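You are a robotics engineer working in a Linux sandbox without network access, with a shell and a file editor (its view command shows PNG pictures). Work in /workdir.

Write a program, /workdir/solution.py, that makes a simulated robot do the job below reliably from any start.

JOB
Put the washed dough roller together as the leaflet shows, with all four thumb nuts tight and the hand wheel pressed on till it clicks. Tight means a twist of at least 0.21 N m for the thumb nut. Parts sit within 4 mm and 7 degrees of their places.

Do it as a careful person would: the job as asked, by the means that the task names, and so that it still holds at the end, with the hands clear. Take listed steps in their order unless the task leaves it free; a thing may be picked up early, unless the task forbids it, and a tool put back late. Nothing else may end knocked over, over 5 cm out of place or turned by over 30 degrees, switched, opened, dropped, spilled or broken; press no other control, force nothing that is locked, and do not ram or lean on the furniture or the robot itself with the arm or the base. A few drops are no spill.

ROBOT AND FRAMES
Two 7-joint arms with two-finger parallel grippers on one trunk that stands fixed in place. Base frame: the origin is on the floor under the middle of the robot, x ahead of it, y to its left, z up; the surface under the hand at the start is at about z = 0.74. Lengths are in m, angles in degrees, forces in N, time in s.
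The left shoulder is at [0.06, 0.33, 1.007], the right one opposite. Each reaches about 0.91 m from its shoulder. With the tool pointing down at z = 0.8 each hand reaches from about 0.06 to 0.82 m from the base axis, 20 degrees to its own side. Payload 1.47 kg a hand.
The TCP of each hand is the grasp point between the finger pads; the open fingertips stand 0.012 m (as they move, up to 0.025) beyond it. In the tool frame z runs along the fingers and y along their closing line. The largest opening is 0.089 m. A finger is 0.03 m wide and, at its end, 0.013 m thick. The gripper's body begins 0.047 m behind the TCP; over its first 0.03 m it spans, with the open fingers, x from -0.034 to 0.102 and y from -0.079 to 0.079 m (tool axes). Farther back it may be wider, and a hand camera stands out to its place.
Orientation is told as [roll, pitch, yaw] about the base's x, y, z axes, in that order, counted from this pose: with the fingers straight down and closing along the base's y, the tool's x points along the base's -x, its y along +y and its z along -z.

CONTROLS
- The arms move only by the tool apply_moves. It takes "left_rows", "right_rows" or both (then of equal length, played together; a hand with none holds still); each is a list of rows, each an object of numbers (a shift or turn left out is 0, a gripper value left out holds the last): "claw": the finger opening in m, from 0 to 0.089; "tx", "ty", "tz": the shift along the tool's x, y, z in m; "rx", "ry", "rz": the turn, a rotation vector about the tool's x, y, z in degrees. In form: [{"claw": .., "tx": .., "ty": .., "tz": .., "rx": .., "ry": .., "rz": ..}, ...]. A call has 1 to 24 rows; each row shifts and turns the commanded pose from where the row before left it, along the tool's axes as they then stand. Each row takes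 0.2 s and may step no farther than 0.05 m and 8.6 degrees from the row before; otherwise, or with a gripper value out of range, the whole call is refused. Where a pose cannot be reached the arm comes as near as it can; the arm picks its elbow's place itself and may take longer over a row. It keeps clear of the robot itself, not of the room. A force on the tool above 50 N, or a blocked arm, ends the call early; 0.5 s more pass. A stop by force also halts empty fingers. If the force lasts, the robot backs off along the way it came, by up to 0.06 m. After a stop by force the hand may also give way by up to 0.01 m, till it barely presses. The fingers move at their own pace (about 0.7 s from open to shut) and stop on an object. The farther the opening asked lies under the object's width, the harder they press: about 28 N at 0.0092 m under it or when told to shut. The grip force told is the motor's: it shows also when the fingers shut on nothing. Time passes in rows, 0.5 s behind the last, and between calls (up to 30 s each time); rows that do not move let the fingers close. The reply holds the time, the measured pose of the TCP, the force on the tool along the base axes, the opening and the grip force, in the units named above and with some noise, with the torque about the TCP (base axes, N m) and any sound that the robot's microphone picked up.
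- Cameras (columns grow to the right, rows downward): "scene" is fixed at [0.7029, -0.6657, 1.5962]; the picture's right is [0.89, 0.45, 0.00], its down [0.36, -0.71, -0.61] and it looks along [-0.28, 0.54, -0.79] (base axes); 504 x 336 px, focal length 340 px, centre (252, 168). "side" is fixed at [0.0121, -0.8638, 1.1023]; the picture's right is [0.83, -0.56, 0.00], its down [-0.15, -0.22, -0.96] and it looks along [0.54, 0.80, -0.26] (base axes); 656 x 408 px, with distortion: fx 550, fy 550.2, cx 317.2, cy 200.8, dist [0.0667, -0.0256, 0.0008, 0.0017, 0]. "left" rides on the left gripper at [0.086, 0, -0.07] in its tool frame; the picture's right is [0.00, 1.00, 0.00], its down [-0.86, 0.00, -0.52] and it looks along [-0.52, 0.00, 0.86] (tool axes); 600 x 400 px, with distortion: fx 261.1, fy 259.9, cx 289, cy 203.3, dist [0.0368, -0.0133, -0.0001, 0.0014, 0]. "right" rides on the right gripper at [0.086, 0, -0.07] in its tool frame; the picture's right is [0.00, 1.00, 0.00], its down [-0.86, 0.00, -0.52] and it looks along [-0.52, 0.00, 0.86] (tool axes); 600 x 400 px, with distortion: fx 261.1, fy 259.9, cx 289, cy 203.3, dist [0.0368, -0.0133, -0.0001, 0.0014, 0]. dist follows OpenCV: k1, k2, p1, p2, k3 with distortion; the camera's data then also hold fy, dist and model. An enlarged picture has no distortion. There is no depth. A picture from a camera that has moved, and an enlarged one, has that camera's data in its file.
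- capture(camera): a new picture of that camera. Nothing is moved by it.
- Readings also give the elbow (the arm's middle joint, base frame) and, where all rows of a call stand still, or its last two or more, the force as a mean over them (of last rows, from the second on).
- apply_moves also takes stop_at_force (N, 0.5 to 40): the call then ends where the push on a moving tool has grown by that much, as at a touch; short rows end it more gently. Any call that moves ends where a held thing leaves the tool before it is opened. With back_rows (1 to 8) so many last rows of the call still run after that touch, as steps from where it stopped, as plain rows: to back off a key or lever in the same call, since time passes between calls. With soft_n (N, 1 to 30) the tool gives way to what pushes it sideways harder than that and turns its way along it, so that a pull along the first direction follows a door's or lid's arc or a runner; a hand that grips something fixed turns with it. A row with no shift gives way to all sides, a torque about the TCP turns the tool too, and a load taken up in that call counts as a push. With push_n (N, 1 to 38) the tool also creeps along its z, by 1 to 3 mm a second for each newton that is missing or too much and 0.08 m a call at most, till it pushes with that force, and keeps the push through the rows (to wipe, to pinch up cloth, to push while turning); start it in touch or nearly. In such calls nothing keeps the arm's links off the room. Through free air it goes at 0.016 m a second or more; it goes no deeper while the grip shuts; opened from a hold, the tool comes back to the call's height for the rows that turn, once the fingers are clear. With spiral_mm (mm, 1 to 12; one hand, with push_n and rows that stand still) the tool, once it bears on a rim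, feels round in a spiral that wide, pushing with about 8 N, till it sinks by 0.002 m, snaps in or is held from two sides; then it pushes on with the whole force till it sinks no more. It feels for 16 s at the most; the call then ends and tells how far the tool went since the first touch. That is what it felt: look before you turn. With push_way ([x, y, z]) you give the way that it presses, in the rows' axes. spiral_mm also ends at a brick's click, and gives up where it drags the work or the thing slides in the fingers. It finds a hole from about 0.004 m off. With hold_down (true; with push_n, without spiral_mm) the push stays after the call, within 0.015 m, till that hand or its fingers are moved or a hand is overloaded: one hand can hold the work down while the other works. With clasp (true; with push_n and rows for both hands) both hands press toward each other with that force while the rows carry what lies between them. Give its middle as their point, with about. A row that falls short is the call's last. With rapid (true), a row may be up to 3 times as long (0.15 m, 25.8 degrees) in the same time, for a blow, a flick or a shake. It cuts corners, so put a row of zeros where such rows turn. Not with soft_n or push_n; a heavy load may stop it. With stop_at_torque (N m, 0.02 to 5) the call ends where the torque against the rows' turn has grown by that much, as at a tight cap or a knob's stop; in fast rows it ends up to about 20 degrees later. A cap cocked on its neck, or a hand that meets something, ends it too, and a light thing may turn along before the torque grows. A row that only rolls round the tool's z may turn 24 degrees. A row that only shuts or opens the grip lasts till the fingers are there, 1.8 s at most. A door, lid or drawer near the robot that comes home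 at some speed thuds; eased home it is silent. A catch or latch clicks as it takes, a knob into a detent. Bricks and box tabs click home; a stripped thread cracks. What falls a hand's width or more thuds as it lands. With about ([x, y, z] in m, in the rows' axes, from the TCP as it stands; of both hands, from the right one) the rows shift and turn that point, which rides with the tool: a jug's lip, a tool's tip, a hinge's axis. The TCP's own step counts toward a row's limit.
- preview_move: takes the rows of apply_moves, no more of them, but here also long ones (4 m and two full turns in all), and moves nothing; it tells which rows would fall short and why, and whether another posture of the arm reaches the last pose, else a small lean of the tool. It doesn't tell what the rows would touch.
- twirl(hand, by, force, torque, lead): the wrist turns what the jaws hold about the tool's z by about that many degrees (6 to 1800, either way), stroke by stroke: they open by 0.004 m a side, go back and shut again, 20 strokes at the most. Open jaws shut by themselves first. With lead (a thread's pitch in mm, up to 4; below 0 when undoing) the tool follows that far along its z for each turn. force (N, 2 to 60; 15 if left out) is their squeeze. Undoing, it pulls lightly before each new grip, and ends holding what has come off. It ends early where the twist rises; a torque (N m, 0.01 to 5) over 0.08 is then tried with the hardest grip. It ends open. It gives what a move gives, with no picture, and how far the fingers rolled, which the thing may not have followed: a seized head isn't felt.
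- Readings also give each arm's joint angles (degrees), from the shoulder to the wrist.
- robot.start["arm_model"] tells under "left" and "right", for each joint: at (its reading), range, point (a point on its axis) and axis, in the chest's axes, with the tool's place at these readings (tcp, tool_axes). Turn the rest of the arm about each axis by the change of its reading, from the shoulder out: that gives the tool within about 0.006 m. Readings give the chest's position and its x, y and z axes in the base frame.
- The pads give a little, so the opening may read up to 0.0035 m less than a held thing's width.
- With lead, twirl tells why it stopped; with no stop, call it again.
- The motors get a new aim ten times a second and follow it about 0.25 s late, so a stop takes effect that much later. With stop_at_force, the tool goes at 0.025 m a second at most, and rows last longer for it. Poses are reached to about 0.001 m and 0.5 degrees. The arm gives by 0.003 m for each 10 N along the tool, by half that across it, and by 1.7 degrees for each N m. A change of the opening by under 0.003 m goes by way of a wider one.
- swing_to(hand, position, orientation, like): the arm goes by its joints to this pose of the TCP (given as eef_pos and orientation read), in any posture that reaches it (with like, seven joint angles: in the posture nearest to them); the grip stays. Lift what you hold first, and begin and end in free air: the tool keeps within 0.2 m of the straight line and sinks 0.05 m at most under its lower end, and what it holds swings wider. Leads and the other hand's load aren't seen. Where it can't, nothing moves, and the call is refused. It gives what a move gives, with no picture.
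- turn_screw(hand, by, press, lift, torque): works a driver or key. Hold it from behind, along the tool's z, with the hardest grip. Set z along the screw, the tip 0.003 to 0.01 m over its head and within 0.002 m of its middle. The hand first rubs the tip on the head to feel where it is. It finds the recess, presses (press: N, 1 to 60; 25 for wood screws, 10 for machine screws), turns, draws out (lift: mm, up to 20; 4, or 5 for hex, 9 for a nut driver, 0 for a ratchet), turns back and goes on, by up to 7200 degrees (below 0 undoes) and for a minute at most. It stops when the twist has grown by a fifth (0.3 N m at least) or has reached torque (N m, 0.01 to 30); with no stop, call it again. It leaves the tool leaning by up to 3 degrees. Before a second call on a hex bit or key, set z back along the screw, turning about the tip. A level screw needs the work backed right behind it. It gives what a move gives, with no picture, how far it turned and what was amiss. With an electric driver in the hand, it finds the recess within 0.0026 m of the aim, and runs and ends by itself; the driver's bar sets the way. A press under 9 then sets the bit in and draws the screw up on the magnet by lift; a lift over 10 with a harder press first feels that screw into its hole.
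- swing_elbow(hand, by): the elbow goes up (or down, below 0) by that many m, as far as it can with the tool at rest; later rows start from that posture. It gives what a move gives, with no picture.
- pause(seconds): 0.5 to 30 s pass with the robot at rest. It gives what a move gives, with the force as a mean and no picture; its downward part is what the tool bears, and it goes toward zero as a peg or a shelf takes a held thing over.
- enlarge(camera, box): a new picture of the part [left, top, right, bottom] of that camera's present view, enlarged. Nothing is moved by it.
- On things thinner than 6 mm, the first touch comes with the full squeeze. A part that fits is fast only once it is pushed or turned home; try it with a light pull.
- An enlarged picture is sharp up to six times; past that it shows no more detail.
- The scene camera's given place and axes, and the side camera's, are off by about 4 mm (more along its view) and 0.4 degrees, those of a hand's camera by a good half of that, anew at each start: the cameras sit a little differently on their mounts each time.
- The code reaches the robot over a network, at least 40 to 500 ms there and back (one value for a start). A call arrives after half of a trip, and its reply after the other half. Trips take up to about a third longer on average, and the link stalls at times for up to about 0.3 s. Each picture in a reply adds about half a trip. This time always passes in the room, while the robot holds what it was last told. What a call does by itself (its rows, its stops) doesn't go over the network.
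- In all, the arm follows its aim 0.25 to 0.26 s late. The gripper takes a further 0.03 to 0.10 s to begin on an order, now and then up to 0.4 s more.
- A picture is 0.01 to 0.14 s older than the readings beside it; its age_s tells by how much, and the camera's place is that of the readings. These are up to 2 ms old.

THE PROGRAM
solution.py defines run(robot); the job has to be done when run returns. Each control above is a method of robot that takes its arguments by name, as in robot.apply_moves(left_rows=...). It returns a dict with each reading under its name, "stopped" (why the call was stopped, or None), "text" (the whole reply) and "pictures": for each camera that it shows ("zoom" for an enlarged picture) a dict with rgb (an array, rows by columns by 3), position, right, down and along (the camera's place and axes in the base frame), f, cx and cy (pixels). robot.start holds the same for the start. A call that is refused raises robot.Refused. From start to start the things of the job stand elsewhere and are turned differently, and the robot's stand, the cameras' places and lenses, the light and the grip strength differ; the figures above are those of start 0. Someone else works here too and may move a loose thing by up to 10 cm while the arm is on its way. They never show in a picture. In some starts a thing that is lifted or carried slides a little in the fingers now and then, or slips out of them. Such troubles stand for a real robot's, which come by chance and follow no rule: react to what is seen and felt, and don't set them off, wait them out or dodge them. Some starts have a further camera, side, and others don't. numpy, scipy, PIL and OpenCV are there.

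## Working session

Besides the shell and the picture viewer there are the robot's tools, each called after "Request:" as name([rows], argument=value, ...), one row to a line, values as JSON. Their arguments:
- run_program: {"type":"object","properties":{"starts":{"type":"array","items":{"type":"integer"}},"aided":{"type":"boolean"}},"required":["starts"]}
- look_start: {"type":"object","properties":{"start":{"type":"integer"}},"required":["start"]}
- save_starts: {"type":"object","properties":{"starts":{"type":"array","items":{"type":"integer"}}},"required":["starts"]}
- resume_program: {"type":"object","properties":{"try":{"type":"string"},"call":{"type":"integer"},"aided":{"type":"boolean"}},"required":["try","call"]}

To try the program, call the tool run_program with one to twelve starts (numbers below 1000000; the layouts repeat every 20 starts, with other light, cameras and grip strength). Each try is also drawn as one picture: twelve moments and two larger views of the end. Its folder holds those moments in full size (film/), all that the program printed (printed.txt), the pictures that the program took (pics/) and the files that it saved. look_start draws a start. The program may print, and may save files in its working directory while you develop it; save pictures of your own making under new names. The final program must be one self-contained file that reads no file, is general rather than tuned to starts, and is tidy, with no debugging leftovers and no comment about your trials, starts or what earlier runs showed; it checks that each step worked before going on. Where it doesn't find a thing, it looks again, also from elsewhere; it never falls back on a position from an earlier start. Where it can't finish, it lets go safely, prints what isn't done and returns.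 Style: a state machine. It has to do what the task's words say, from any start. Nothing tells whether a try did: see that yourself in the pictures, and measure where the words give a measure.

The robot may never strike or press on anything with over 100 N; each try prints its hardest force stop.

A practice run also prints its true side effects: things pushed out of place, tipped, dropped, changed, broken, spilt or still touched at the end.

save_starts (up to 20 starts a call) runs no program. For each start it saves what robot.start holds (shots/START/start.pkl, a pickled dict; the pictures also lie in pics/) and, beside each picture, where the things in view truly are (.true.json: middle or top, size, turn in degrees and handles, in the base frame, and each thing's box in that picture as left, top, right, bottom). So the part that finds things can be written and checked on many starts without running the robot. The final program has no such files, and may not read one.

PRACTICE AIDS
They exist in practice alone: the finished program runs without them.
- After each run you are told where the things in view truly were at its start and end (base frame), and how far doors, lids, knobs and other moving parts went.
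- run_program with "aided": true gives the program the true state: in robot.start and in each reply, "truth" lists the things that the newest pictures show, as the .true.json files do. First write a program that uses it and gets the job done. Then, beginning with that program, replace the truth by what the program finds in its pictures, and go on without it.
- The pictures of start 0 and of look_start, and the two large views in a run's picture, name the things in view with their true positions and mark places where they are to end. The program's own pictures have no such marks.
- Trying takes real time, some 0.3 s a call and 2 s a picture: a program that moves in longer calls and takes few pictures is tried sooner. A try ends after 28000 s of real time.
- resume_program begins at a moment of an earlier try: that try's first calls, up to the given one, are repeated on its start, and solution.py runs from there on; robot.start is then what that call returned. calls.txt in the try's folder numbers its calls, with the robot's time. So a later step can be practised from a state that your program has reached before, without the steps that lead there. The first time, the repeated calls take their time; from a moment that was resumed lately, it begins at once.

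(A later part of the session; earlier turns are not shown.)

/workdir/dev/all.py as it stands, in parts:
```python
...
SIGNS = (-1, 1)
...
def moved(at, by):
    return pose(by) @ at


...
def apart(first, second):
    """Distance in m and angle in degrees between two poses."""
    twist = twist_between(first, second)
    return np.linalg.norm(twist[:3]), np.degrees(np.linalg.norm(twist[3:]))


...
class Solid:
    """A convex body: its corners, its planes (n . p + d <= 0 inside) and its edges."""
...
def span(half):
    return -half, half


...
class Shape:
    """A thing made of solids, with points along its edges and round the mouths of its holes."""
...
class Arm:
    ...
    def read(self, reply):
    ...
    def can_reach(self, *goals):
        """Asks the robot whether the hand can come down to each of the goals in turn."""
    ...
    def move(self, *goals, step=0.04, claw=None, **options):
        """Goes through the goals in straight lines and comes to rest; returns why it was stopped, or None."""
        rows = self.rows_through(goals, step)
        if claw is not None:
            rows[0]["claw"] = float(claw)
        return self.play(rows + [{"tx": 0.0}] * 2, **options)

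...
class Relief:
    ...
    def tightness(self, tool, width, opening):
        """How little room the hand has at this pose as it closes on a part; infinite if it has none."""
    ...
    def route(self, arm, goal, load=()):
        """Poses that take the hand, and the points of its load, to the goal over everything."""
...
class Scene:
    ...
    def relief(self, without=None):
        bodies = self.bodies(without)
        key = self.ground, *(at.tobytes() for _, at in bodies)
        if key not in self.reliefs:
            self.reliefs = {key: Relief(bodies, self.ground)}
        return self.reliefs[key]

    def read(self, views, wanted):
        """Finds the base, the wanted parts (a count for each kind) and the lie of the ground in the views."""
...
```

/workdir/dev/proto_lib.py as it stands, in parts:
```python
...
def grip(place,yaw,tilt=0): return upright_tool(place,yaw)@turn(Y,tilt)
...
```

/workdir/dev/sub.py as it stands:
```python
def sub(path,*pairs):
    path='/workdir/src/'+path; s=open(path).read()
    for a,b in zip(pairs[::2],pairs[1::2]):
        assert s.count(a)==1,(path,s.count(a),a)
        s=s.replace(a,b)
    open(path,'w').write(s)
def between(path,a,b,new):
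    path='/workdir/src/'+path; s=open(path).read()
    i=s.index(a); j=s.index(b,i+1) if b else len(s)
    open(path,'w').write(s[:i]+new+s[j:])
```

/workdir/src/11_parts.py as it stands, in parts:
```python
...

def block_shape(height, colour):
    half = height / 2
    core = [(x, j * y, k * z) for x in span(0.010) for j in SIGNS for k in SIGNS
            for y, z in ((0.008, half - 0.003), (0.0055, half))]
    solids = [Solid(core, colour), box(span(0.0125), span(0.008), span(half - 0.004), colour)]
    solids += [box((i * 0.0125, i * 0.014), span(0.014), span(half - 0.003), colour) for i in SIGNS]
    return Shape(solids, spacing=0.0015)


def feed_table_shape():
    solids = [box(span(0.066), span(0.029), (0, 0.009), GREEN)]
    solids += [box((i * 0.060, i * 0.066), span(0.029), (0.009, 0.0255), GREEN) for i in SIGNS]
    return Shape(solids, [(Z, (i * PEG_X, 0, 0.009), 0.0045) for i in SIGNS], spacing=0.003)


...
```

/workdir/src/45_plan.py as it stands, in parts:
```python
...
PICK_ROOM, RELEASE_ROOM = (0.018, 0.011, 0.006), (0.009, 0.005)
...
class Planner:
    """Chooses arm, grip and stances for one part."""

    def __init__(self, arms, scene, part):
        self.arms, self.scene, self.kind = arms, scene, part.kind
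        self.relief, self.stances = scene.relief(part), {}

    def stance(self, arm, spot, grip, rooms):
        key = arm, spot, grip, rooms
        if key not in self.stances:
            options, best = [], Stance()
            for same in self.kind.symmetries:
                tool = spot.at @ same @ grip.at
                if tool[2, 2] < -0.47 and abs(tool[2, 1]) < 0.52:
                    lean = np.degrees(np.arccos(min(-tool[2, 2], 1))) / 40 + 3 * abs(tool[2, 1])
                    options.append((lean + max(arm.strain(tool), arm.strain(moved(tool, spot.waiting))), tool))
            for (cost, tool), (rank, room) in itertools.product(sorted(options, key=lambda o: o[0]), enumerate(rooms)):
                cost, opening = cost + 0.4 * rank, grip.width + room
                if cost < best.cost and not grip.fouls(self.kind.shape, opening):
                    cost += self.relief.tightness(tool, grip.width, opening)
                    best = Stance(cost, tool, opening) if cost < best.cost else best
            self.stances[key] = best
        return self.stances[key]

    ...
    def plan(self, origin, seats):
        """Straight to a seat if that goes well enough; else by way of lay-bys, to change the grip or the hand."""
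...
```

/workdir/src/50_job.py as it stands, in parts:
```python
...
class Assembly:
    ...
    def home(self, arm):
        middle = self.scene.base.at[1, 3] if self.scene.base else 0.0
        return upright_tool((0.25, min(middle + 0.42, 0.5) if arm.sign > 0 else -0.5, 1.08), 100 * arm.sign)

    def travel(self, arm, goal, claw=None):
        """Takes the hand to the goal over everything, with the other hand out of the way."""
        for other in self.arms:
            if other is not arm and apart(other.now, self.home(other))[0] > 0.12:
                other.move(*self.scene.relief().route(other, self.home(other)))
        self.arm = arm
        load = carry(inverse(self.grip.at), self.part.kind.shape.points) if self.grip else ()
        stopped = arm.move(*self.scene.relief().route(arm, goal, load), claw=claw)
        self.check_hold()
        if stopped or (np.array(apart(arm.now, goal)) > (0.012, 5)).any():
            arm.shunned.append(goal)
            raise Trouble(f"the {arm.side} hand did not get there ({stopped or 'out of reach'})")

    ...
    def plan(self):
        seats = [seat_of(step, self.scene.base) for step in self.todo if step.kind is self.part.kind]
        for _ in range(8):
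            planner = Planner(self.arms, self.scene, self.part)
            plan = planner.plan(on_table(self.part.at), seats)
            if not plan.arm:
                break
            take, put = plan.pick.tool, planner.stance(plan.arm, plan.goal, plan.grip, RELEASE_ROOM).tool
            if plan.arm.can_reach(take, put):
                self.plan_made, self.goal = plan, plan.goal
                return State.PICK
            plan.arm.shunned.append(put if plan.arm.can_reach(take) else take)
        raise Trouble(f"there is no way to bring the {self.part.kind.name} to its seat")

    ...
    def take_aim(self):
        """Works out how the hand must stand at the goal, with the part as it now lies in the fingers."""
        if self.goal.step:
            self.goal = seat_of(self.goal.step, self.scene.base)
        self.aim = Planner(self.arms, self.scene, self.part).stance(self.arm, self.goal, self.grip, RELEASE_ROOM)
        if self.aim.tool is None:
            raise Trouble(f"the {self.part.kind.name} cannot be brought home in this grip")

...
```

View /workdir/dev/v.png

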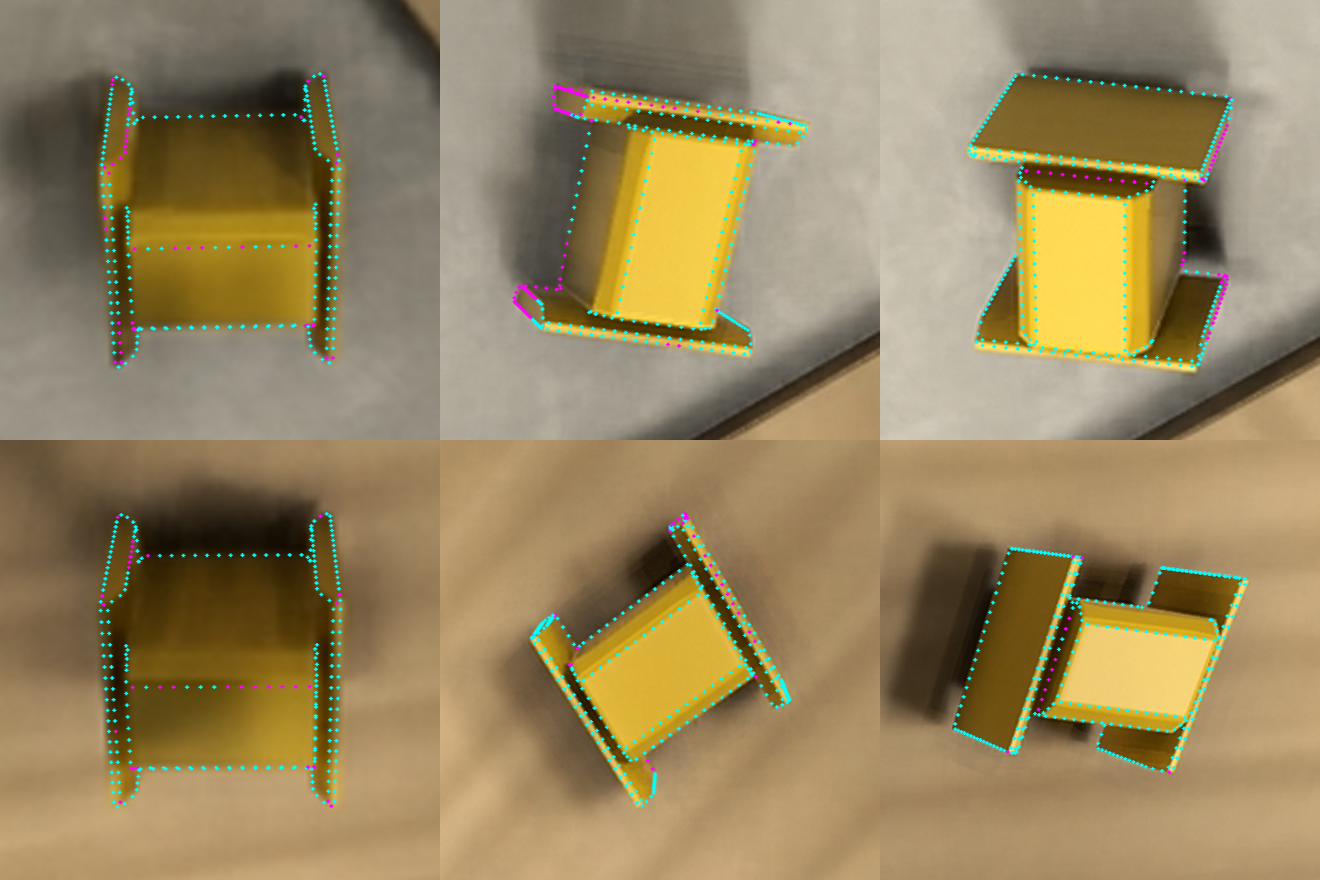

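```bash
cd /workdir && python - <<'E'
exec(open('dev/sub.py').read())
between('11_parts.py','def block_shape','def feed_table_shape','''def block_shape(height, colour):
    half = height / 2
    core = [(x, j * y, k * z) for x in span(0.011) for j in SIGNS for k in SIGNS
            for y, z in ((0.008, half - 0.0035), (0.0055, half))]
    flange = [(0.0136, half - 0.0033), (0.0128, half - 0.0033), (0.011, half - 0.0063)]
    flanges = [[(i * x, y, k * z) for x, z in flange for y in span(0.014) for k in SIGNS] for i in SIGNS]
    return Shape([Solid(corners, colour) for corners in (core, *flanges)], spacing=0.0015)


''')
sub('45_plan.py','''    """Chooses arm, grip and stances for one part."""

    def __init__(self, arms, scene, part):
        self.arms, self.scene, self.kind = arms, scene, part.kind
''','''    """Chooses arm, grip and stances for one part; the hand may stay short of its stance by `give`."""

    def __init__(self, arms, scene, part, give=0.0):
        self.arms, self.scene, self.kind, self.give = arms, scene, part.kind, give
''','self.relief.tightness(tool, grip.width, opening)','self.relief.tightness(moved(tool, self.give * Z), grip.width, opening)')
sub('50_job.py','''    def travel(self, arm, goal, claw=None):
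        """Takes the hand to the goal over everything, with the other hand out of the way."""
        for other in self.arms:
            if other is not arm and apart(other.now, self.home(other))[0] > 0.12:
                other.move(*self.scene.relief().route(other, self.home(other)))
        self.arm = arm
''','''    def work_with(self, arm):
        """Takes the other hand out of this one's way."""
        for other in self.arms:
            if other is not arm and apart(other.now, self.home(other))[0] > 0.12:
                other.move(*self.scene.relief().route(other, self.home(other)))
        self.arm = arm

    def travel(self, arm, goal, claw=None):
        """Takes the hand to the goal over everything."""
        self.work_with(arm)
''','''            if plan.arm.can_reach(take, put):''','''            self.work_with(plan.arm)
            if plan.arm.can_reach(take, put):''',
'''        self.aim = Planner(self.arms, self.scene, self.part).stance(self.arm, self.goal, self.grip, RELEASE_ROOM)
''','''        planner = Planner(self.arms, self.scene, self.part, give=0.003)
        self.aim = planner.stance(self.arm, self.goal, self.grip, RELEASE_ROOM)
''')
E
./build.sh dev/shim.py; grep -v "^ *[0-9.]* *[0-9]* #[0-9]*      [lr] " runs/017_start11/log.txt | grep -v "^.\{14,22\}[A-Z_]\{4,\}" | cut -c1-190 | sed -n '6,70p'
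```

```text
1956 solution.py
   47.4   119 #24   plan right cost 0.8 grip p[  0.  25. 110.] z[ 0.  0. -1.] w0.02 open 0.038 pick 0.0 goal [85.  0. 14.] 0.3s
   80.3   127 #26   fit pick side frame v[13] sup 0.72 n 106 d[-0.3  0.2 -0.1] r[-0.1  0.1 -0.1] err [-0.6  0.2  0.5] yaw 0.1 tilt 0.0/0
   80.3   127 #26   fit pick side frame v[13] sup 0.72 n 106 d[-0. -0. -0.] r[-0.  0. -0.] err [-0.7  0.1  0.5] yaw 0.1 tilt 0.1/0
   94.5   153 #33   fit measure side frame v[14] sup 0.72 n 154 d[-0.3  0.3 -0.9] r[ 0. -0. -0.] err [0.2 0.6 0.6] yaw -0.0 tilt 0.2/0
   94.5   153 #33   fit measure side frame v[14] sup 0.72 n 154 d[-0.3  0.3 -1. ] r[ 0. -0. -0.] err [0.1 0.5 0.5] yaw -0.0 tilt 0.1/0
   94.5   153 #33   fit measure base v[14] sup 0.62 n 194 d[-0.  0. -0.] r[0.  0.  0.1] err [-0.5  0.2 -0.3] yaw 0.3 tilt 0.0/0
  122.1   205 #47   fit check side frame v[15, 16] sup 0.73 n 301 d[-0.6  0.2  0.3] r[-0.1 -0.   0. ] err [ 0.3 -0.1  0.4] yaw 0.4 tilt 0.1/0
  122.1   207 #48   plan right cost 0.9 grip p[  0.  25. 110.] z[ 0.  0. -1.] w0.02 open 0.038 pick 0.0 goal [-85.   0.  14.] 0.2s
  126.2   212 #50   fit pick side frame v[17] sup 0.77 n 113 d[ 0.   0.6 -0.5] r[ 0.1  0.2 -0.1] err [0.5 0.5 0.3] yaw 0.1 tilt 0.1/0
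  126.2   212 #50   fit pick side frame v[17] sup 0.77 n 113 d[-0.   0.  -0.1] r[ 0.  0. -0.] err [0.4 0.5 0.2] yaw 0.1 tilt 0.1/0
  140.7   237 #57   fit measure side frame v[18] sup 0.73 n 99 d[-0.2  0.1  0.1] r[ 0.  -0.2 -0. ] err [-0.2  0.3 -1.1] yaw 0.0 tilt 0.4/1
  140.7   237 #57   fit measure side frame v[18] sup 0.73 n 99 d[-0.1  0.1  0.1] r[ 0.1 -0.4 -0.1] err [-0.1  0.4 -1.1] yaw -0.0 tilt 0.5/1
  140.7   237 #57   fit measure base v[18] sup 0.68 n 100 d[-0.1  0.1 -0. ] r[ 0.  0. -0.] err [-0.7  0.3 -0.3] yaw 0.3 tilt 0.0/0
  164.5   281 #70   fit check side frame v[19, 20] sup 0.74 n 330 d[-0.4  0.4  0.1] r[-0.  -0.1 -0. ] err [ 0.4 -0.   0.1] yaw 0.3 tilt 0.1/0
  164.5   289 #71    preview left hand would fall short: row 6, 7 (row 6: the arm would meet the other arm; short by 0.032 m and 7.0 degrees; no clear posture reaches the last pose from here
  164.5   297 #73    preview right hand would fall short: row 2, 3, 4 (row 2: the arm would meet the other arm; short by 0.018 m and 1.0 degrees; another posture of the arm reaches the last 
  164.5   298 #74    preview right hand would fall short: row 2, 3 (row 2: the arm would meet the other arm; short by 0.018 m and 1.0 degrees; another posture of the arm reaches the last pos
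  164.5   304 #75    preview right hand would fall short: row 2, 3, 4 (row 2: the arm would meet the other arm; short by 0.025 m and 1.0 degrees; another posture of the arm reaches the last 
  164.5   305 #76    preview right hand would fall short: row 2, 3 (row 2: the arm would meet the other arm; short by 0.025 m and 1.0 degrees; another posture of the arm reaches the last pos
  164.5   312 #77    preview left hand would fall short: row 4, 5 (row 4: the arm would meet the other arm; short by 0.023 m and 6.0 degrees; no clear posture reaches the last pose from here
  164.5   322 #79   plan left cost 3.5 grip p[-26.6   0.   14.7] z[ 0.2  0.  -1. ] w0.04 open 0.058 pick 0.4 goal [ 0.  0. 54.] 16.3s
  192.1   334 #83   fit pick steel roller v[21] sup 0.59 n 204 d[0.5 0.4 0.1] r[-0. -0. -0.] err [-0.3 -0.8 -0. ] yaw 0.1 tilt 0.4/90
  192.1   335 #83   fit pick steel roller v[21] sup 0.59 n 204 d[ 0. -0.  0.] r[-0. -0.  0.] err [-0.3 -0.8 -0. ] yaw 0.1 tilt 0.4/90
  207.5   357 #91   fit measure steel roller v[22] sup 0.69 n 180 d[0.1 0.1 0.3] r[-0.   0.3  0. ] err [-0.8 -0.6 -0.3] yaw -14.7 tilt 0.6/89
  207.5   357 #91   fit measure steel roller v[22] sup 0.69 n 180 d[0.1 0.1 0.3] r[-0.   0.3  0. ] err [-0.8 -0.6 -0.3] yaw -14.7 tilt 0.6/89
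  207.5   357 #91   fit measure base v[22] sup 0.53 n 61 d[ 0.  -0.4  0. ] r[ 0.   0.  -0.3] err [-0.6 -0.2 -0.3] yaw 0.1 tilt 0.0/0
  229.1   393 #101   fit check steel roller v[23, 24] sup 0.65 n 315 d[ 1.2 -0.8  1.2] r[-1.3  1.1  0.5] err [ 0.4 -0.   0.9] yaw 0.5 tilt 1.7/90
  239.8   413 #106   orient gap block v[25, 26] sup 0.53 n 269 d[-0.  -0.4  0.4] z[-0.   0.2 10. ] err [-0.5 -0.2  0.4] yaw -0.7 tilt 0.9/0 3.9s
  239.8   420 #107   plan right cost 3.0 grip p[ 0.   0.  23.8] z[ 0.  0. -1.] w0.028 open 0.046 pick 0.0 goal [85.  0. 78.] 1.7s
  248.3   425 #109   fit pick gap block v[27, 25, 26] sup 0.48 n 388 d[ 0.2  0.2 -0.1] r[ 0.8 -0.9  0.1] err [-0.3 -0.   0.3] yaw -0.6 tilt 0.3/0
  248.3   425 #109   fit pick gap block v[27] sup 0.41 n 118 d[ 0.4 -0.3  0.1] r[-1.9 -0.6  1.2] err [ 0.1 -0.3  0.4] yaw 0.6 tilt 1.8/0
  263.5   451 #117   fit measure gap block v[28] sup 0.43 n 114 d[-0.  -0.6 -1.4] r[0.5 0.1 0.1] err [ 0.4 -1.9 -0.9] yaw -0.7 tilt 0.4/0
  263.5   451 #117   fit measure gap block v[28] sup 0.47 n 117 d[ 0.2 -2.2 -3.1] r[4.2 0.7 0.2] err [ 0.6 -3.4 -2.6] yaw -0.6 tilt 4.2/0
  263.5   451 #117   fit measure base v[28] sup 0.60 n 144 d[ 0.4 -0.2 -0. ] r[0.  0.  0.2] err [-0.3 -0.3 -0.3] yaw 0.3 tilt 0.0/0
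  282.4   486 #127   fit check gap block v[29, 30] sup 0.54 n 169 d[ 0.2  1.2 -0.1] r[-0.2 -0.8 -0.2] err [ 0.5 -0.5 -0.4] yaw 0.1 tilt 0.8/1
  288.8   501 #131   orient gap block v[31, 32] sup 0.50 n 244 d[-1.6  0.2  1. ] z[-0.1  0.7 10. ] err [-0.1 -0.6  1. ] yaw 0.3 tilt 4.1/0 3.5s
  288.8   507 #132   plan right cost 3.1 grip p[ 0.   0.  23.8] z[ 0.  0. -1.] w0.028 open 0.046 pick 0.2 goal [-85.   0.  78.] 1.0s
  296.7   513 #134   fit pick gap block v[33, 31, 32] sup 0.47 n 380 d[ 0.4  0.7 -0.7] r[ 3.4 -2.5 -0.1] err [0.3 0.1 0.3] yaw 0.2 tilt 0.3/0
  296.7   513 #134   fit pick gap block v[33] sup 0.50 n 118 d[0.3 0.  0.1] r[-0.6 -0.9  0. ] err [0.6 0.2 0.4] yaw 0.2 tilt 1.4/0
  313.1   539 #143   fit measure gap block v[34] sup 0.40 n 114 d[-0.1 -0.8 -1.2] r[0.6 0.1 0.1] err [ 0.2 -1.2 -1.6] yaw 0.3 tilt 0.8/0
  313.1   539 #143   fit measure gap block v[34] sup 0.46 n 100 d[0.5 0.5 0.1] r[ 0.7 -0.3 -0.1] err [ 0.9  0.1 -0.3] yaw 0.1 tilt 0.9/0
  313.1   539 #143   fit measure base v[34] sup 0.64 n 140 d[-0.2  0.6 -0.1] r[ 0.   0.  -0.1] err [-0.5  0.2 -0.4] yaw 0.2 tilt 0.0/0
  333.6   572 #154   fit check gap block v[35, 36] sup 0.63 n 181 d[ 0.1  0.6 -0. ] r[-0.7 -0.3 -0.2] err [ 0.1  0.  -0.5] yaw 0.0 tilt 0.7/1
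```

Request:
run_program(starts=[0,4,10,19], aided=true)

```text
start 0: the program ran to its end; ended at 1921 s after 814 calls; force stops 0; side effects: none; picture: runs/018_start0/film.png
truly, at the start (base frame, m): roller base middle [0.379, -0.058, 0.821], turned 95.0 degrees; steel roller middle [0.381, 0.25, 0.769], turned -180.0 degrees; wooden roller middle [0.456, 0.26, 0.769], turned -180.0 degrees; side frame middle [0.56, -0.24, 0.81], turned -90.0 degrees; gap block middle [0.469, -0.375, 0.765], turned -102.0 degrees; top block middle [0.732, -0.353, 0.753], turned -149.0 degrees; top bar middle [0.615, 0.335, 0.761], turned -180.0 degrees; feed table middle [0.734, 0.276, 0.753], turned 73.0 degrees; side frame middle [0.56, -0.31, 0.81], turned -90.0 degrees; gap block middle [0.518, -0.172, 0.756], turned 53.0 degrees; top block middle [0.424, -0.296, 0.762], turned 27.0 degrees; top bar middle [0.615, 0.185, 0.761], turned -180.0 degrees; feed table middle [0.537, 0.288, 0.762], turned -99.0 degrees; hand wheel middle [0.561, -0.412, 0.775], turned 178.0 degrees; thumb nut middle [0.69, -0.294, 0.747], turned -169.0 degrees; thumb nut middle [0.575, -0.117, 0.747], turned -59.0 degrees
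truly, at the end (base frame, m): roller base middle [0.379, -0.058, 0.821], turned 95.0 degrees; steel roller middle [0.378, -0.047, 0.794], turned 5.0 degrees; wooden roller middle [0.38, -0.057, 0.841], turned -175.0 degrees; side frame middle [0.386, -0.143, 0.815], turned -86.0 degrees; gap block middle [0.371, 0.027, 0.818], turned -84.0 degrees; top block middle [0.371, 0.027, 0.862], turned -86.0 degrees; top bar middle [0.373, 0.027, 0.882], turned 94.0 degrees; feed table middle [0.326, -0.062, 0.817], turned 95.0 degrees; side frame middle [0.371, 0.027, 0.815], turned -86.0 degrees; gap block middle [0.387, -0.143, 0.818], turned 95.0 degrees; top block middle [0.386, -0.143, 0.862], turned 95.0 degrees; top bar middle [0.387, -0.143, 0.882], turned -85.0 degrees; feed table middle [0.432, -0.054, 0.817], turned -85.0 degrees; hand wheel middle [0.367, 0.067, 0.794], turned -175.0 degrees; thumb nut middle [0.35, -0.145, 0.894], turned 122.0 degrees; thumb nut middle [0.408, 0.03, 0.894], turned -14.0 degrees
Trouble in trying to bring it before its seat: the right hand did not get there (out of reach)
Trouble in trying to bring it before its seat: the right hand did not get there (out of reach)
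Trouble in trying to bring it before its seat: the right hand did not get there (out of reach)
Trouble in trying to bring it before its seat: the right hand did not get there (out of reach)
Trouble in trying to find the base and the parts: the left hand did not get there (stopped in row 7 (left hand): the arm was blocked (forearm on something outside); the commanded pose is now the measured one)
Trouble in trying to find the base and the parts: the left hand did not get there (stopped in row 2 (left hand): the arm was blocked (forearm on something outside); the commanded pose is now the measured one)
Trouble in trying to find the base and the parts: the left hand did not get there (stopped in row 3 (left hand): the arm was blocked (forearm on something outside); the commanded pose is now the measured one)
Trouble in trying to bring it before its seat: the hand wheel cannot be brought home in this grip
Trouble in trying to see that the part sits right: the hand wheel is not in its seat
Trouble in trying to take the hands away: the left hand did not get there (stopped in row 5 (left hand): the arm was blocked (forearm on something outside); the commanded pose is now the measured one)
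Not done: 1 x hand wheel
sim 1921 s, real 3539 s, cpu 215 s, 814 calls, 252 MB

start 4: the program ran to its end; ended at 1593 s after 667 calls; force stops 0; side effects: none; picture: runs/018_start4/film.png
truly, at the start (base frame, m): roller base middle [0.408, 0.004, 0.821], turned -86.0 degrees; steel roller middle [0.333, 0.282, 0.769], turned -173.0 degrees; wooden roller middle [0.406, 0.301, 0.769], turned -173.0 degrees; side frame middle [0.51, -0.19, 0.81], turned -90.0 degrees; gap block middle [0.532, -0.111, 0.754], turned 78.0 degrees; top block middle [0.426, -0.242, 0.762], turned -143.0 degrees; top bar middle [0.555, 0.394, 0.761], turned -173.0 degrees; feed table middle [0.708, 0.349, 0.753], turned 44.0 degrees; side frame middle [0.51, -0.26, 0.81], turned -90.0 degrees; gap block middle [0.521, -0.032, 0.756], turned -13.0 degrees; top block middle [0.421, -0.165, 0.762], turned 32.0 degrees; top bar middle [0.573, 0.245, 0.761], turned -173.0 degrees; feed table middle [0.494, 0.23, 0.762], turned -83.0 degrees; hand wheel middle [0.511, -0.362, 0.775], turned 178.0 degrees; thumb nut middle [0.29, 0.056, 0.747], turned 119.0 degrees; thumb nut middle [0.589, -0.392, 0.751], turned -56.0 degrees
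truly, at the end (base frame, m): roller base middle [0.408, 0.004, 0.821], turned -86.0 degrees; steel roller middle [0.409, -0.007, 0.794], turned -176.0 degrees; wooden roller middle [0.407, 0.004, 0.841], turned -176.0 degrees; side frame middle [0.413, -0.082, 0.815], turned -86.0 degrees; gap block middle [0.402, 0.09, 0.818], turned -86.0 degrees; top block middle [0.401, 0.089, 0.862], turned -86.0 degrees; top bar middle [0.402, 0.088, 0.882], turned 94.0 degrees; feed table middle [0.354, 0.001, 0.817], turned 94.0 degrees; side frame middle [0.402, 0.089, 0.815], turned -86.0 degrees; gap block middle [0.412, -0.082, 0.818], turned -86.0 degrees; top block middle [0.413, -0.081, 0.862], turned 94.0 degrees; top bar middle [0.414, -0.08, 0.882], turned -86.0 degrees; feed table middle [0.461, 0.007, 0.817], turned -86.0 degrees; hand wheel middle [0.416, -0.122, 0.794], turned -177.0 degrees; thumb nut middle [0.367, 0.086, 0.894], turned 79.0 degrees; thumb nut middle [0.438, 0.091, 0.894], turned -23.0 degrees
Trouble in trying to take the part: the top bar has left the fingers
Trouble in trying to take the part: the fingers did not close on the thumb nut as they should
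The dough roller is put together.
sim 1593 s, real 2904 s, cpu 124 s, 667 calls, 252 MB

start 10: the program ran to its end; ended at 1706 s after 876 calls; force stops 0; side effects: pressed on wallx+ with the arm or base; picture: runs/018_start10/film.png
truly, at the start (base frame, m): roller base middle [0.576, -0.01, 0.821], turned -91.0 degrees; steel roller middle [0.482, 0.302, 0.769], turned -175.0 degrees; wooden roller middle [0.556, 0.319, 0.769], turned -175.0 degrees; side frame middle [0.66, -0.19, 0.81], turned -90.0 degrees; gap block middle [0.77, -0.053, 0.756], turned -115.0 degrees; top block middle [0.671, -0.417, 0.762], turned 76.0 degrees; top bar middle [0.708, 0.407, 0.761], turned -175.0 degrees; feed table middle [0.606, 0.474, 0.762], turned -177.0 degrees; side frame middle [0.66, -0.26, 0.81], turned -90.0 degrees; gap block middle [0.572, -0.46, 0.754], turned 111.0 degrees; top block middle [0.563, -0.188, 0.762], turned -55.0 degrees; top bar middle [0.721, 0.258, 0.761], turned -175.0 degrees; feed table middle [0.642, 0.245, 0.762], turned -85.0 degrees; hand wheel middle [0.661, -0.362, 0.775], turned 178.0 degrees; thumb nut middle [0.441, -0.197, 0.749], turned -155.0 degrees; thumb nut middle [0.471, -0.394, 0.756], turned -104.0 degrees
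truly, at the end (base frame, m): roller base middle [0.576, -0.01, 0.821], turned -91.0 degrees; steel roller middle [0.576, -0.021, 0.794], turned 179.0 degrees; wooden roller middle [0.576, -0.009, 0.841], turned 179.0 degrees; side frame middle [0.574, -0.095, 0.815], turned -91.0 degrees; gap block middle [0.576, 0.075, 0.818], turned -91.0 degrees; top block middle [0.575, -0.096, 0.862], turned 89.0 degrees; top bar middle [0.577, 0.075, 0.882], turned 89.0 degrees; feed table middle [0.629, -0.012, 0.817], turned 89.0 degrees; side frame middle [0.577, 0.075, 0.815], turned -91.0 degrees; gap block middle [0.574, -0.096, 0.818], turned -91.0 degrees; top block middle [0.576, 0.075, 0.862], turned 89.0 degrees; top bar middle [0.574, -0.094, 0.882], turned -90.0 degrees; feed table middle [0.522, -0.01, 0.817], turned -91.0 degrees; hand wheel middle [0.66, -0.362, 0.775], turned 2.0 degrees; thumb nut middle [0.611, -0.095, 0.894], turned -178.0 degrees; thumb nut middle [0.476, -0.394, 0.756], turned -152.0 degrees
Trouble in trying to run a nut down and tighten it: the right hand did not get there (out of reach)
Trouble in trying to slide it in: the thumb nut met something on the way to its seat
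Trouble in trying to slide it in: the thumb nut met something on the way to its seat
Trouble in trying to slide it in: the thumb nut met something on the way to its seat
Trouble in trying to find the base and the parts: the right hand did not get there (stopped in row 5 (left hand): the arm was blocked (upper arm on something outside); the commanded pose is now the measured one)
Trouble in trying to find the base and the parts: the left hand did not get there (stopped in row 3 (left hand): the arm was blocked; the commanded pose is now the measured one)
Trouble in trying to find the base and the parts: the left hand did not get there (stopped in row 2 (left hand): the arm was blocked (upper arm on something outside); the commanded pose is now the measured one)
Trouble in trying to find the base and the parts: the left hand did not get there (stopped in row 9 (left hand): the arm was blocked (forearm on something outside); the commanded pose is now the measured one)
Trouble in trying to slide it in: the thumb nut met something on the way to its seat
Trouble in trying to take the part: the right hand did not get there (stopped in row 1 (left hand): the arm was blocked; the commanded pose is now the measured one)
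Not done: 2 x thumb nut
Not done: 1 x hand wheel
sim 1706 s, real 3260 s, cpu 217 s, 876 calls, 255 MB

start 19: the program ran to its end; ended at 1968 s after 862 calls; force stops 0; side effects: roll nut0 on the floor; picture: runs/018_start19/film.png
truly, at the start (base frame, m): roller base middle [0.431, 0.146, 0.821], turned 87.0 degrees; steel roller middle [0.282, 0.471, 0.769], turned 178.0 degrees; wooden roller middle [0.357, 0.478, 0.769], turned 178.0 degrees; side frame middle [0.46, -0.04, 0.81], turned -90.0 degrees; gap block middle [0.34, -0.076, 0.765], turned -24.0 degrees; top block middle [0.546, -0.25, 0.754], turned -66.0 degrees; top bar middle [0.52, 0.546, 0.761], turned 178.0 degrees; feed table middle [0.44, 0.556, 0.762], turned -92.0 degrees; side frame middle [0.46, -0.11, 0.81], turned -90.0 degrees; gap block middle [0.309, -0.018, 0.765], turned -4.0 degrees; top block middle [0.23, -0.058, 0.754], turned 52.0 degrees; top bar middle [0.513, 0.396, 0.761], turned 178.0 degrees; feed table middle [0.433, 0.394, 0.762], turned -92.0 degrees; hand wheel middle [0.46, -0.212, 0.775], turned 178.0 degrees; thumb nut middle [0.443, -0.283, 0.752], turned -110.0 degrees; thumb nut middle [0.387, -0.268, 0.756], turned 1.0 degrees
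truly, at the end (base frame, m): roller base middle [0.431, 0.146, 0.821], turned 87.0 degrees; steel roller middle [0.431, 0.135, 0.794], turned 177.0 degrees; wooden roller middle [0.43, 0.146, 0.841], turned -3.0 degrees; side frame middle [0.436, 0.23, 0.815], turned -93.0 degrees; gap block middle [0.427, 0.06, 0.818], turned -93.0 degrees; top block middle [0.427, 0.061, 0.862], turned -93.0 degrees; top bar middle [0.436, 0.231, 0.882], turned 87.0 degrees; feed table middle [0.377, 0.148, 0.817], turned -93.0 degrees; side frame middle [0.427, 0.06, 0.815], turned -93.0 degrees; gap block middle [0.436, 0.231, 0.818], turned 87.0 degrees; top block middle [0.436, 0.231, 0.862], turned 87.0 degrees; top bar middle [0.427, 0.061, 0.882], turned 87.0 degrees; feed table middle [0.484, 0.144, 0.817], turned -93.0 degrees; hand wheel middle [0.461, -0.212, 0.775], turned 178.0 degrees; thumb nut middle [-0.713, 0.028, 0.015], turned -28.0 degrees; thumb nut middle [0.462, 0.059, 0.894], turned 55.0 degrees
Trouble in trying to run a nut down and tighten it: the nut is not on its rod
Trouble in trying to run a nut down and tighten it: the nut is not on its rod
Trouble in trying to choose the next part and look at it closely: there is no good look at the thumb nut
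Trouble in trying to choose the next part and look at it closely: the thumb nut is not where it was seen
Trouble in trying to choose the hand, the grip and the seat: there is no way to bring the thumb nut to its seat
Trouble in trying to choose the hand, the grip and the seat: there is no way to bring the thumb nut to its seat
Trouble in trying to choose the hand, the grip and the seat: there is no way to bring the thumb nut to its seat
Trouble in trying to choose the hand, the grip and the seat: there is no way to bring the thumb nut to its seat
Trouble in trying to choose the hand, the grip and the seat: there is no way to bring the thumb nut to its seat
Trouble in trying to choose the hand, the grip and the seat: there is no way to bring the thumb nut to its seat
Trouble in trying to choose the hand, the grip and the seat: there is no way to bring the thumb nut to its seat
Not done: 2 x thumb nut
Not done: 1 x hand wheel
sim 1968 s, real 3941 s, cpu 207 s, 862 calls, 258 MB
```

```bash
cd /workdir; cat > dev/lg.sh <<'E'
#!/bin/bash
# lg.sh run from to : log lines between call numbers
awk -v a=$2 -v b=$3 '{n=substr($3,2)+0; if(n>=a&&n<=b) print}' /workdir/runs/$1/log.txt | sed -e 's/^ *\([0-9]*\)\.[0-9] *[0-9]* /\1 /' -e 's/  */ /g' -e "s/{'stop_at_force': \([0-9]*\)}/sf\1/" -e "s/{'stop_at_torque': \([0-9.]*\)}/st\1/" -e 's/\[ /[/g' | cut -c1-${W:-200}
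E
chmod +x dev/lg.sh; grep -n TROUBLE runs/018_start*/log.txt | cut -c1-130 | sed 's/  */ /g'
```

```text
runs/018_start0/log.txt:657: 1200.1 2300 #515 TROUBLE carry Trouble('the right hand did not get there (out of reach)')
runs/018_start0/log.txt:701: 1301.7 2455 #559 TROUBLE carry Trouble('the right hand did not get there (out of reach)')
runs/018_start0/log.txt:745: 1411.5 2641 #603 TROUBLE carry Trouble('the right hand did not get there (out of reach)')
runs/018_start0/log.txt:805: 1558.4 2890 #669 TROUBLE carry Trouble('the right hand did not get there (out of reach)')
runs/018_start0/log.txt:831: 1620.2 2993 #697 TROUBLE survey Trouble('the left hand did not get there (stopped in row 7 (left han
runs/018_start0/log.txt:836: 1624.1 2998 #699 TROUBLE survey Trouble('the left hand did not get there (stopped in row 2 (left han
runs/018_start0/log.txt:841: 1628.2 3003 #701 TROUBLE survey Trouble('the left hand did not get there (stopped in row 3 (left han
runs/018_start0/log.txt:878: 1707.9 3144 #736 TROUBLE carry Trouble('the hand wheel cannot be brought home in this grip')
runs/018_start0/log.txt:963: 1915.2 3533 #812 TROUBLE check Trouble('the hand wheel is not in its seat')
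runs/018_start0/log.txt:968: 1921.3 3539 #814 TROUBLE finish Trouble('the left hand did not get there (stopped in row 5 (left han
runs/018_start10/log.txt:623: 978.8 1737 #488 TROUBLE tighten Trouble('the right hand did not get there (out of reach)')
runs/018_start10/log.txt:810: 1244.3 2426 #644 TROUBLE insert Trouble('the thumb nut met something on the way to its seat')
runs/018_start10/log.txt:877: 1354.0 2657 #704 TROUBLE insert Trouble('the thumb nut met something on the way to its seat')
runs/018_start10/log.txt:928: 1453.4 2827 #752 TROUBLE insert Trouble('the thumb nut met something on the way to its seat')
runs/018_start10/log.txt:944: 1487.4 2893 #767 TROUBLE survey Trouble('the right hand did not get there (stopped in row 5 (left h
runs/018_start10/log.txt:955: 1513.6 2935 #780 TROUBLE survey Trouble('the left hand did not get there (stopped in row 3 (left ha
runs/018_start10/log.txt:960: 1515.3 2937 #782 TROUBLE survey Trouble('the left hand did not get there (stopped in row 2 (left ha
runs/018_start10/log.txt:966: 1522.0 2948 #786 TROUBLE survey Trouble('the left hand did not get there (stopped in row 9 (left ha
runs/018_start10/log.txt:1013: 1607.1 3094 #830 TROUBLE insert Trouble('the thumb nut met something on the way to its seat')
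runs/018_start10/log.txt:1055: 1698.2 3250 #873 TROUBLE pick Trouble('the right hand did not get there (stopped in row 1 (left ha
runs/018_start19/log.txt:554: 879.6 1469 #422 TROUBLE tighten Trouble('the nut is not on its rod')
runs/018_start19/log.txt:655: 1045.0 1787 #507 TROUBLE tighten Trouble('the nut is not on its rod')
runs/018_start19/log.txt:813: 1404.5 2777 #651 TROUBLE choose Trouble('there is no good look at the thumb nut')
runs/018_start19/log.txt:835: 1471.6 2909 #678 TROUBLE choose Trouble('the thumb nut is not where it was seen')
runs/018_start19/log.txt:856: 1525.4 3039 #702 TROUBLE plan Trouble('there is no way to bring the thumb nut to its seat')
runs/018_start19/log.txt:879: 1597.9 3200 #729 TROUBLE plan Trouble('there is no way to bring the thumb nut to its seat')
runs/018_start19/log.txt:902: 1673.6 3370 #756 TROUBLE plan Trouble('there is no way to bring the thumb nut to its seat')
runs/018_start19/log.txt:924: 1739.2 3513 #781 TROUBLE plan Trouble('there is no way to bring the thumb nut to its seat')
runs/018_start19/log.txt:947: 1811.5 3654 #808 TROUBLE plan Trouble('there is no way to bring the thumb nut to its seat')
runs/018_start19/log.txt:970: 1888.7 3775 #835 TROUBLE plan Trouble('there is no way to bring the thumb nut to its seat')
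runs/018_start19/log.txt:992: 1954.7 3918 #860 TROUBLE plan Trouble('there is no way to bring the thumb nut to its seat')
runs/018_start4/log.txt:423: 735.9 1168 #323 TROUBLE pick Dropped('the top bar has left the fingers')
runs/018_start4/log.txt:688: 1318.8 2359 #554 TROUBLE pick Trouble('the fingers did not close on the thumb nut as they should')
```

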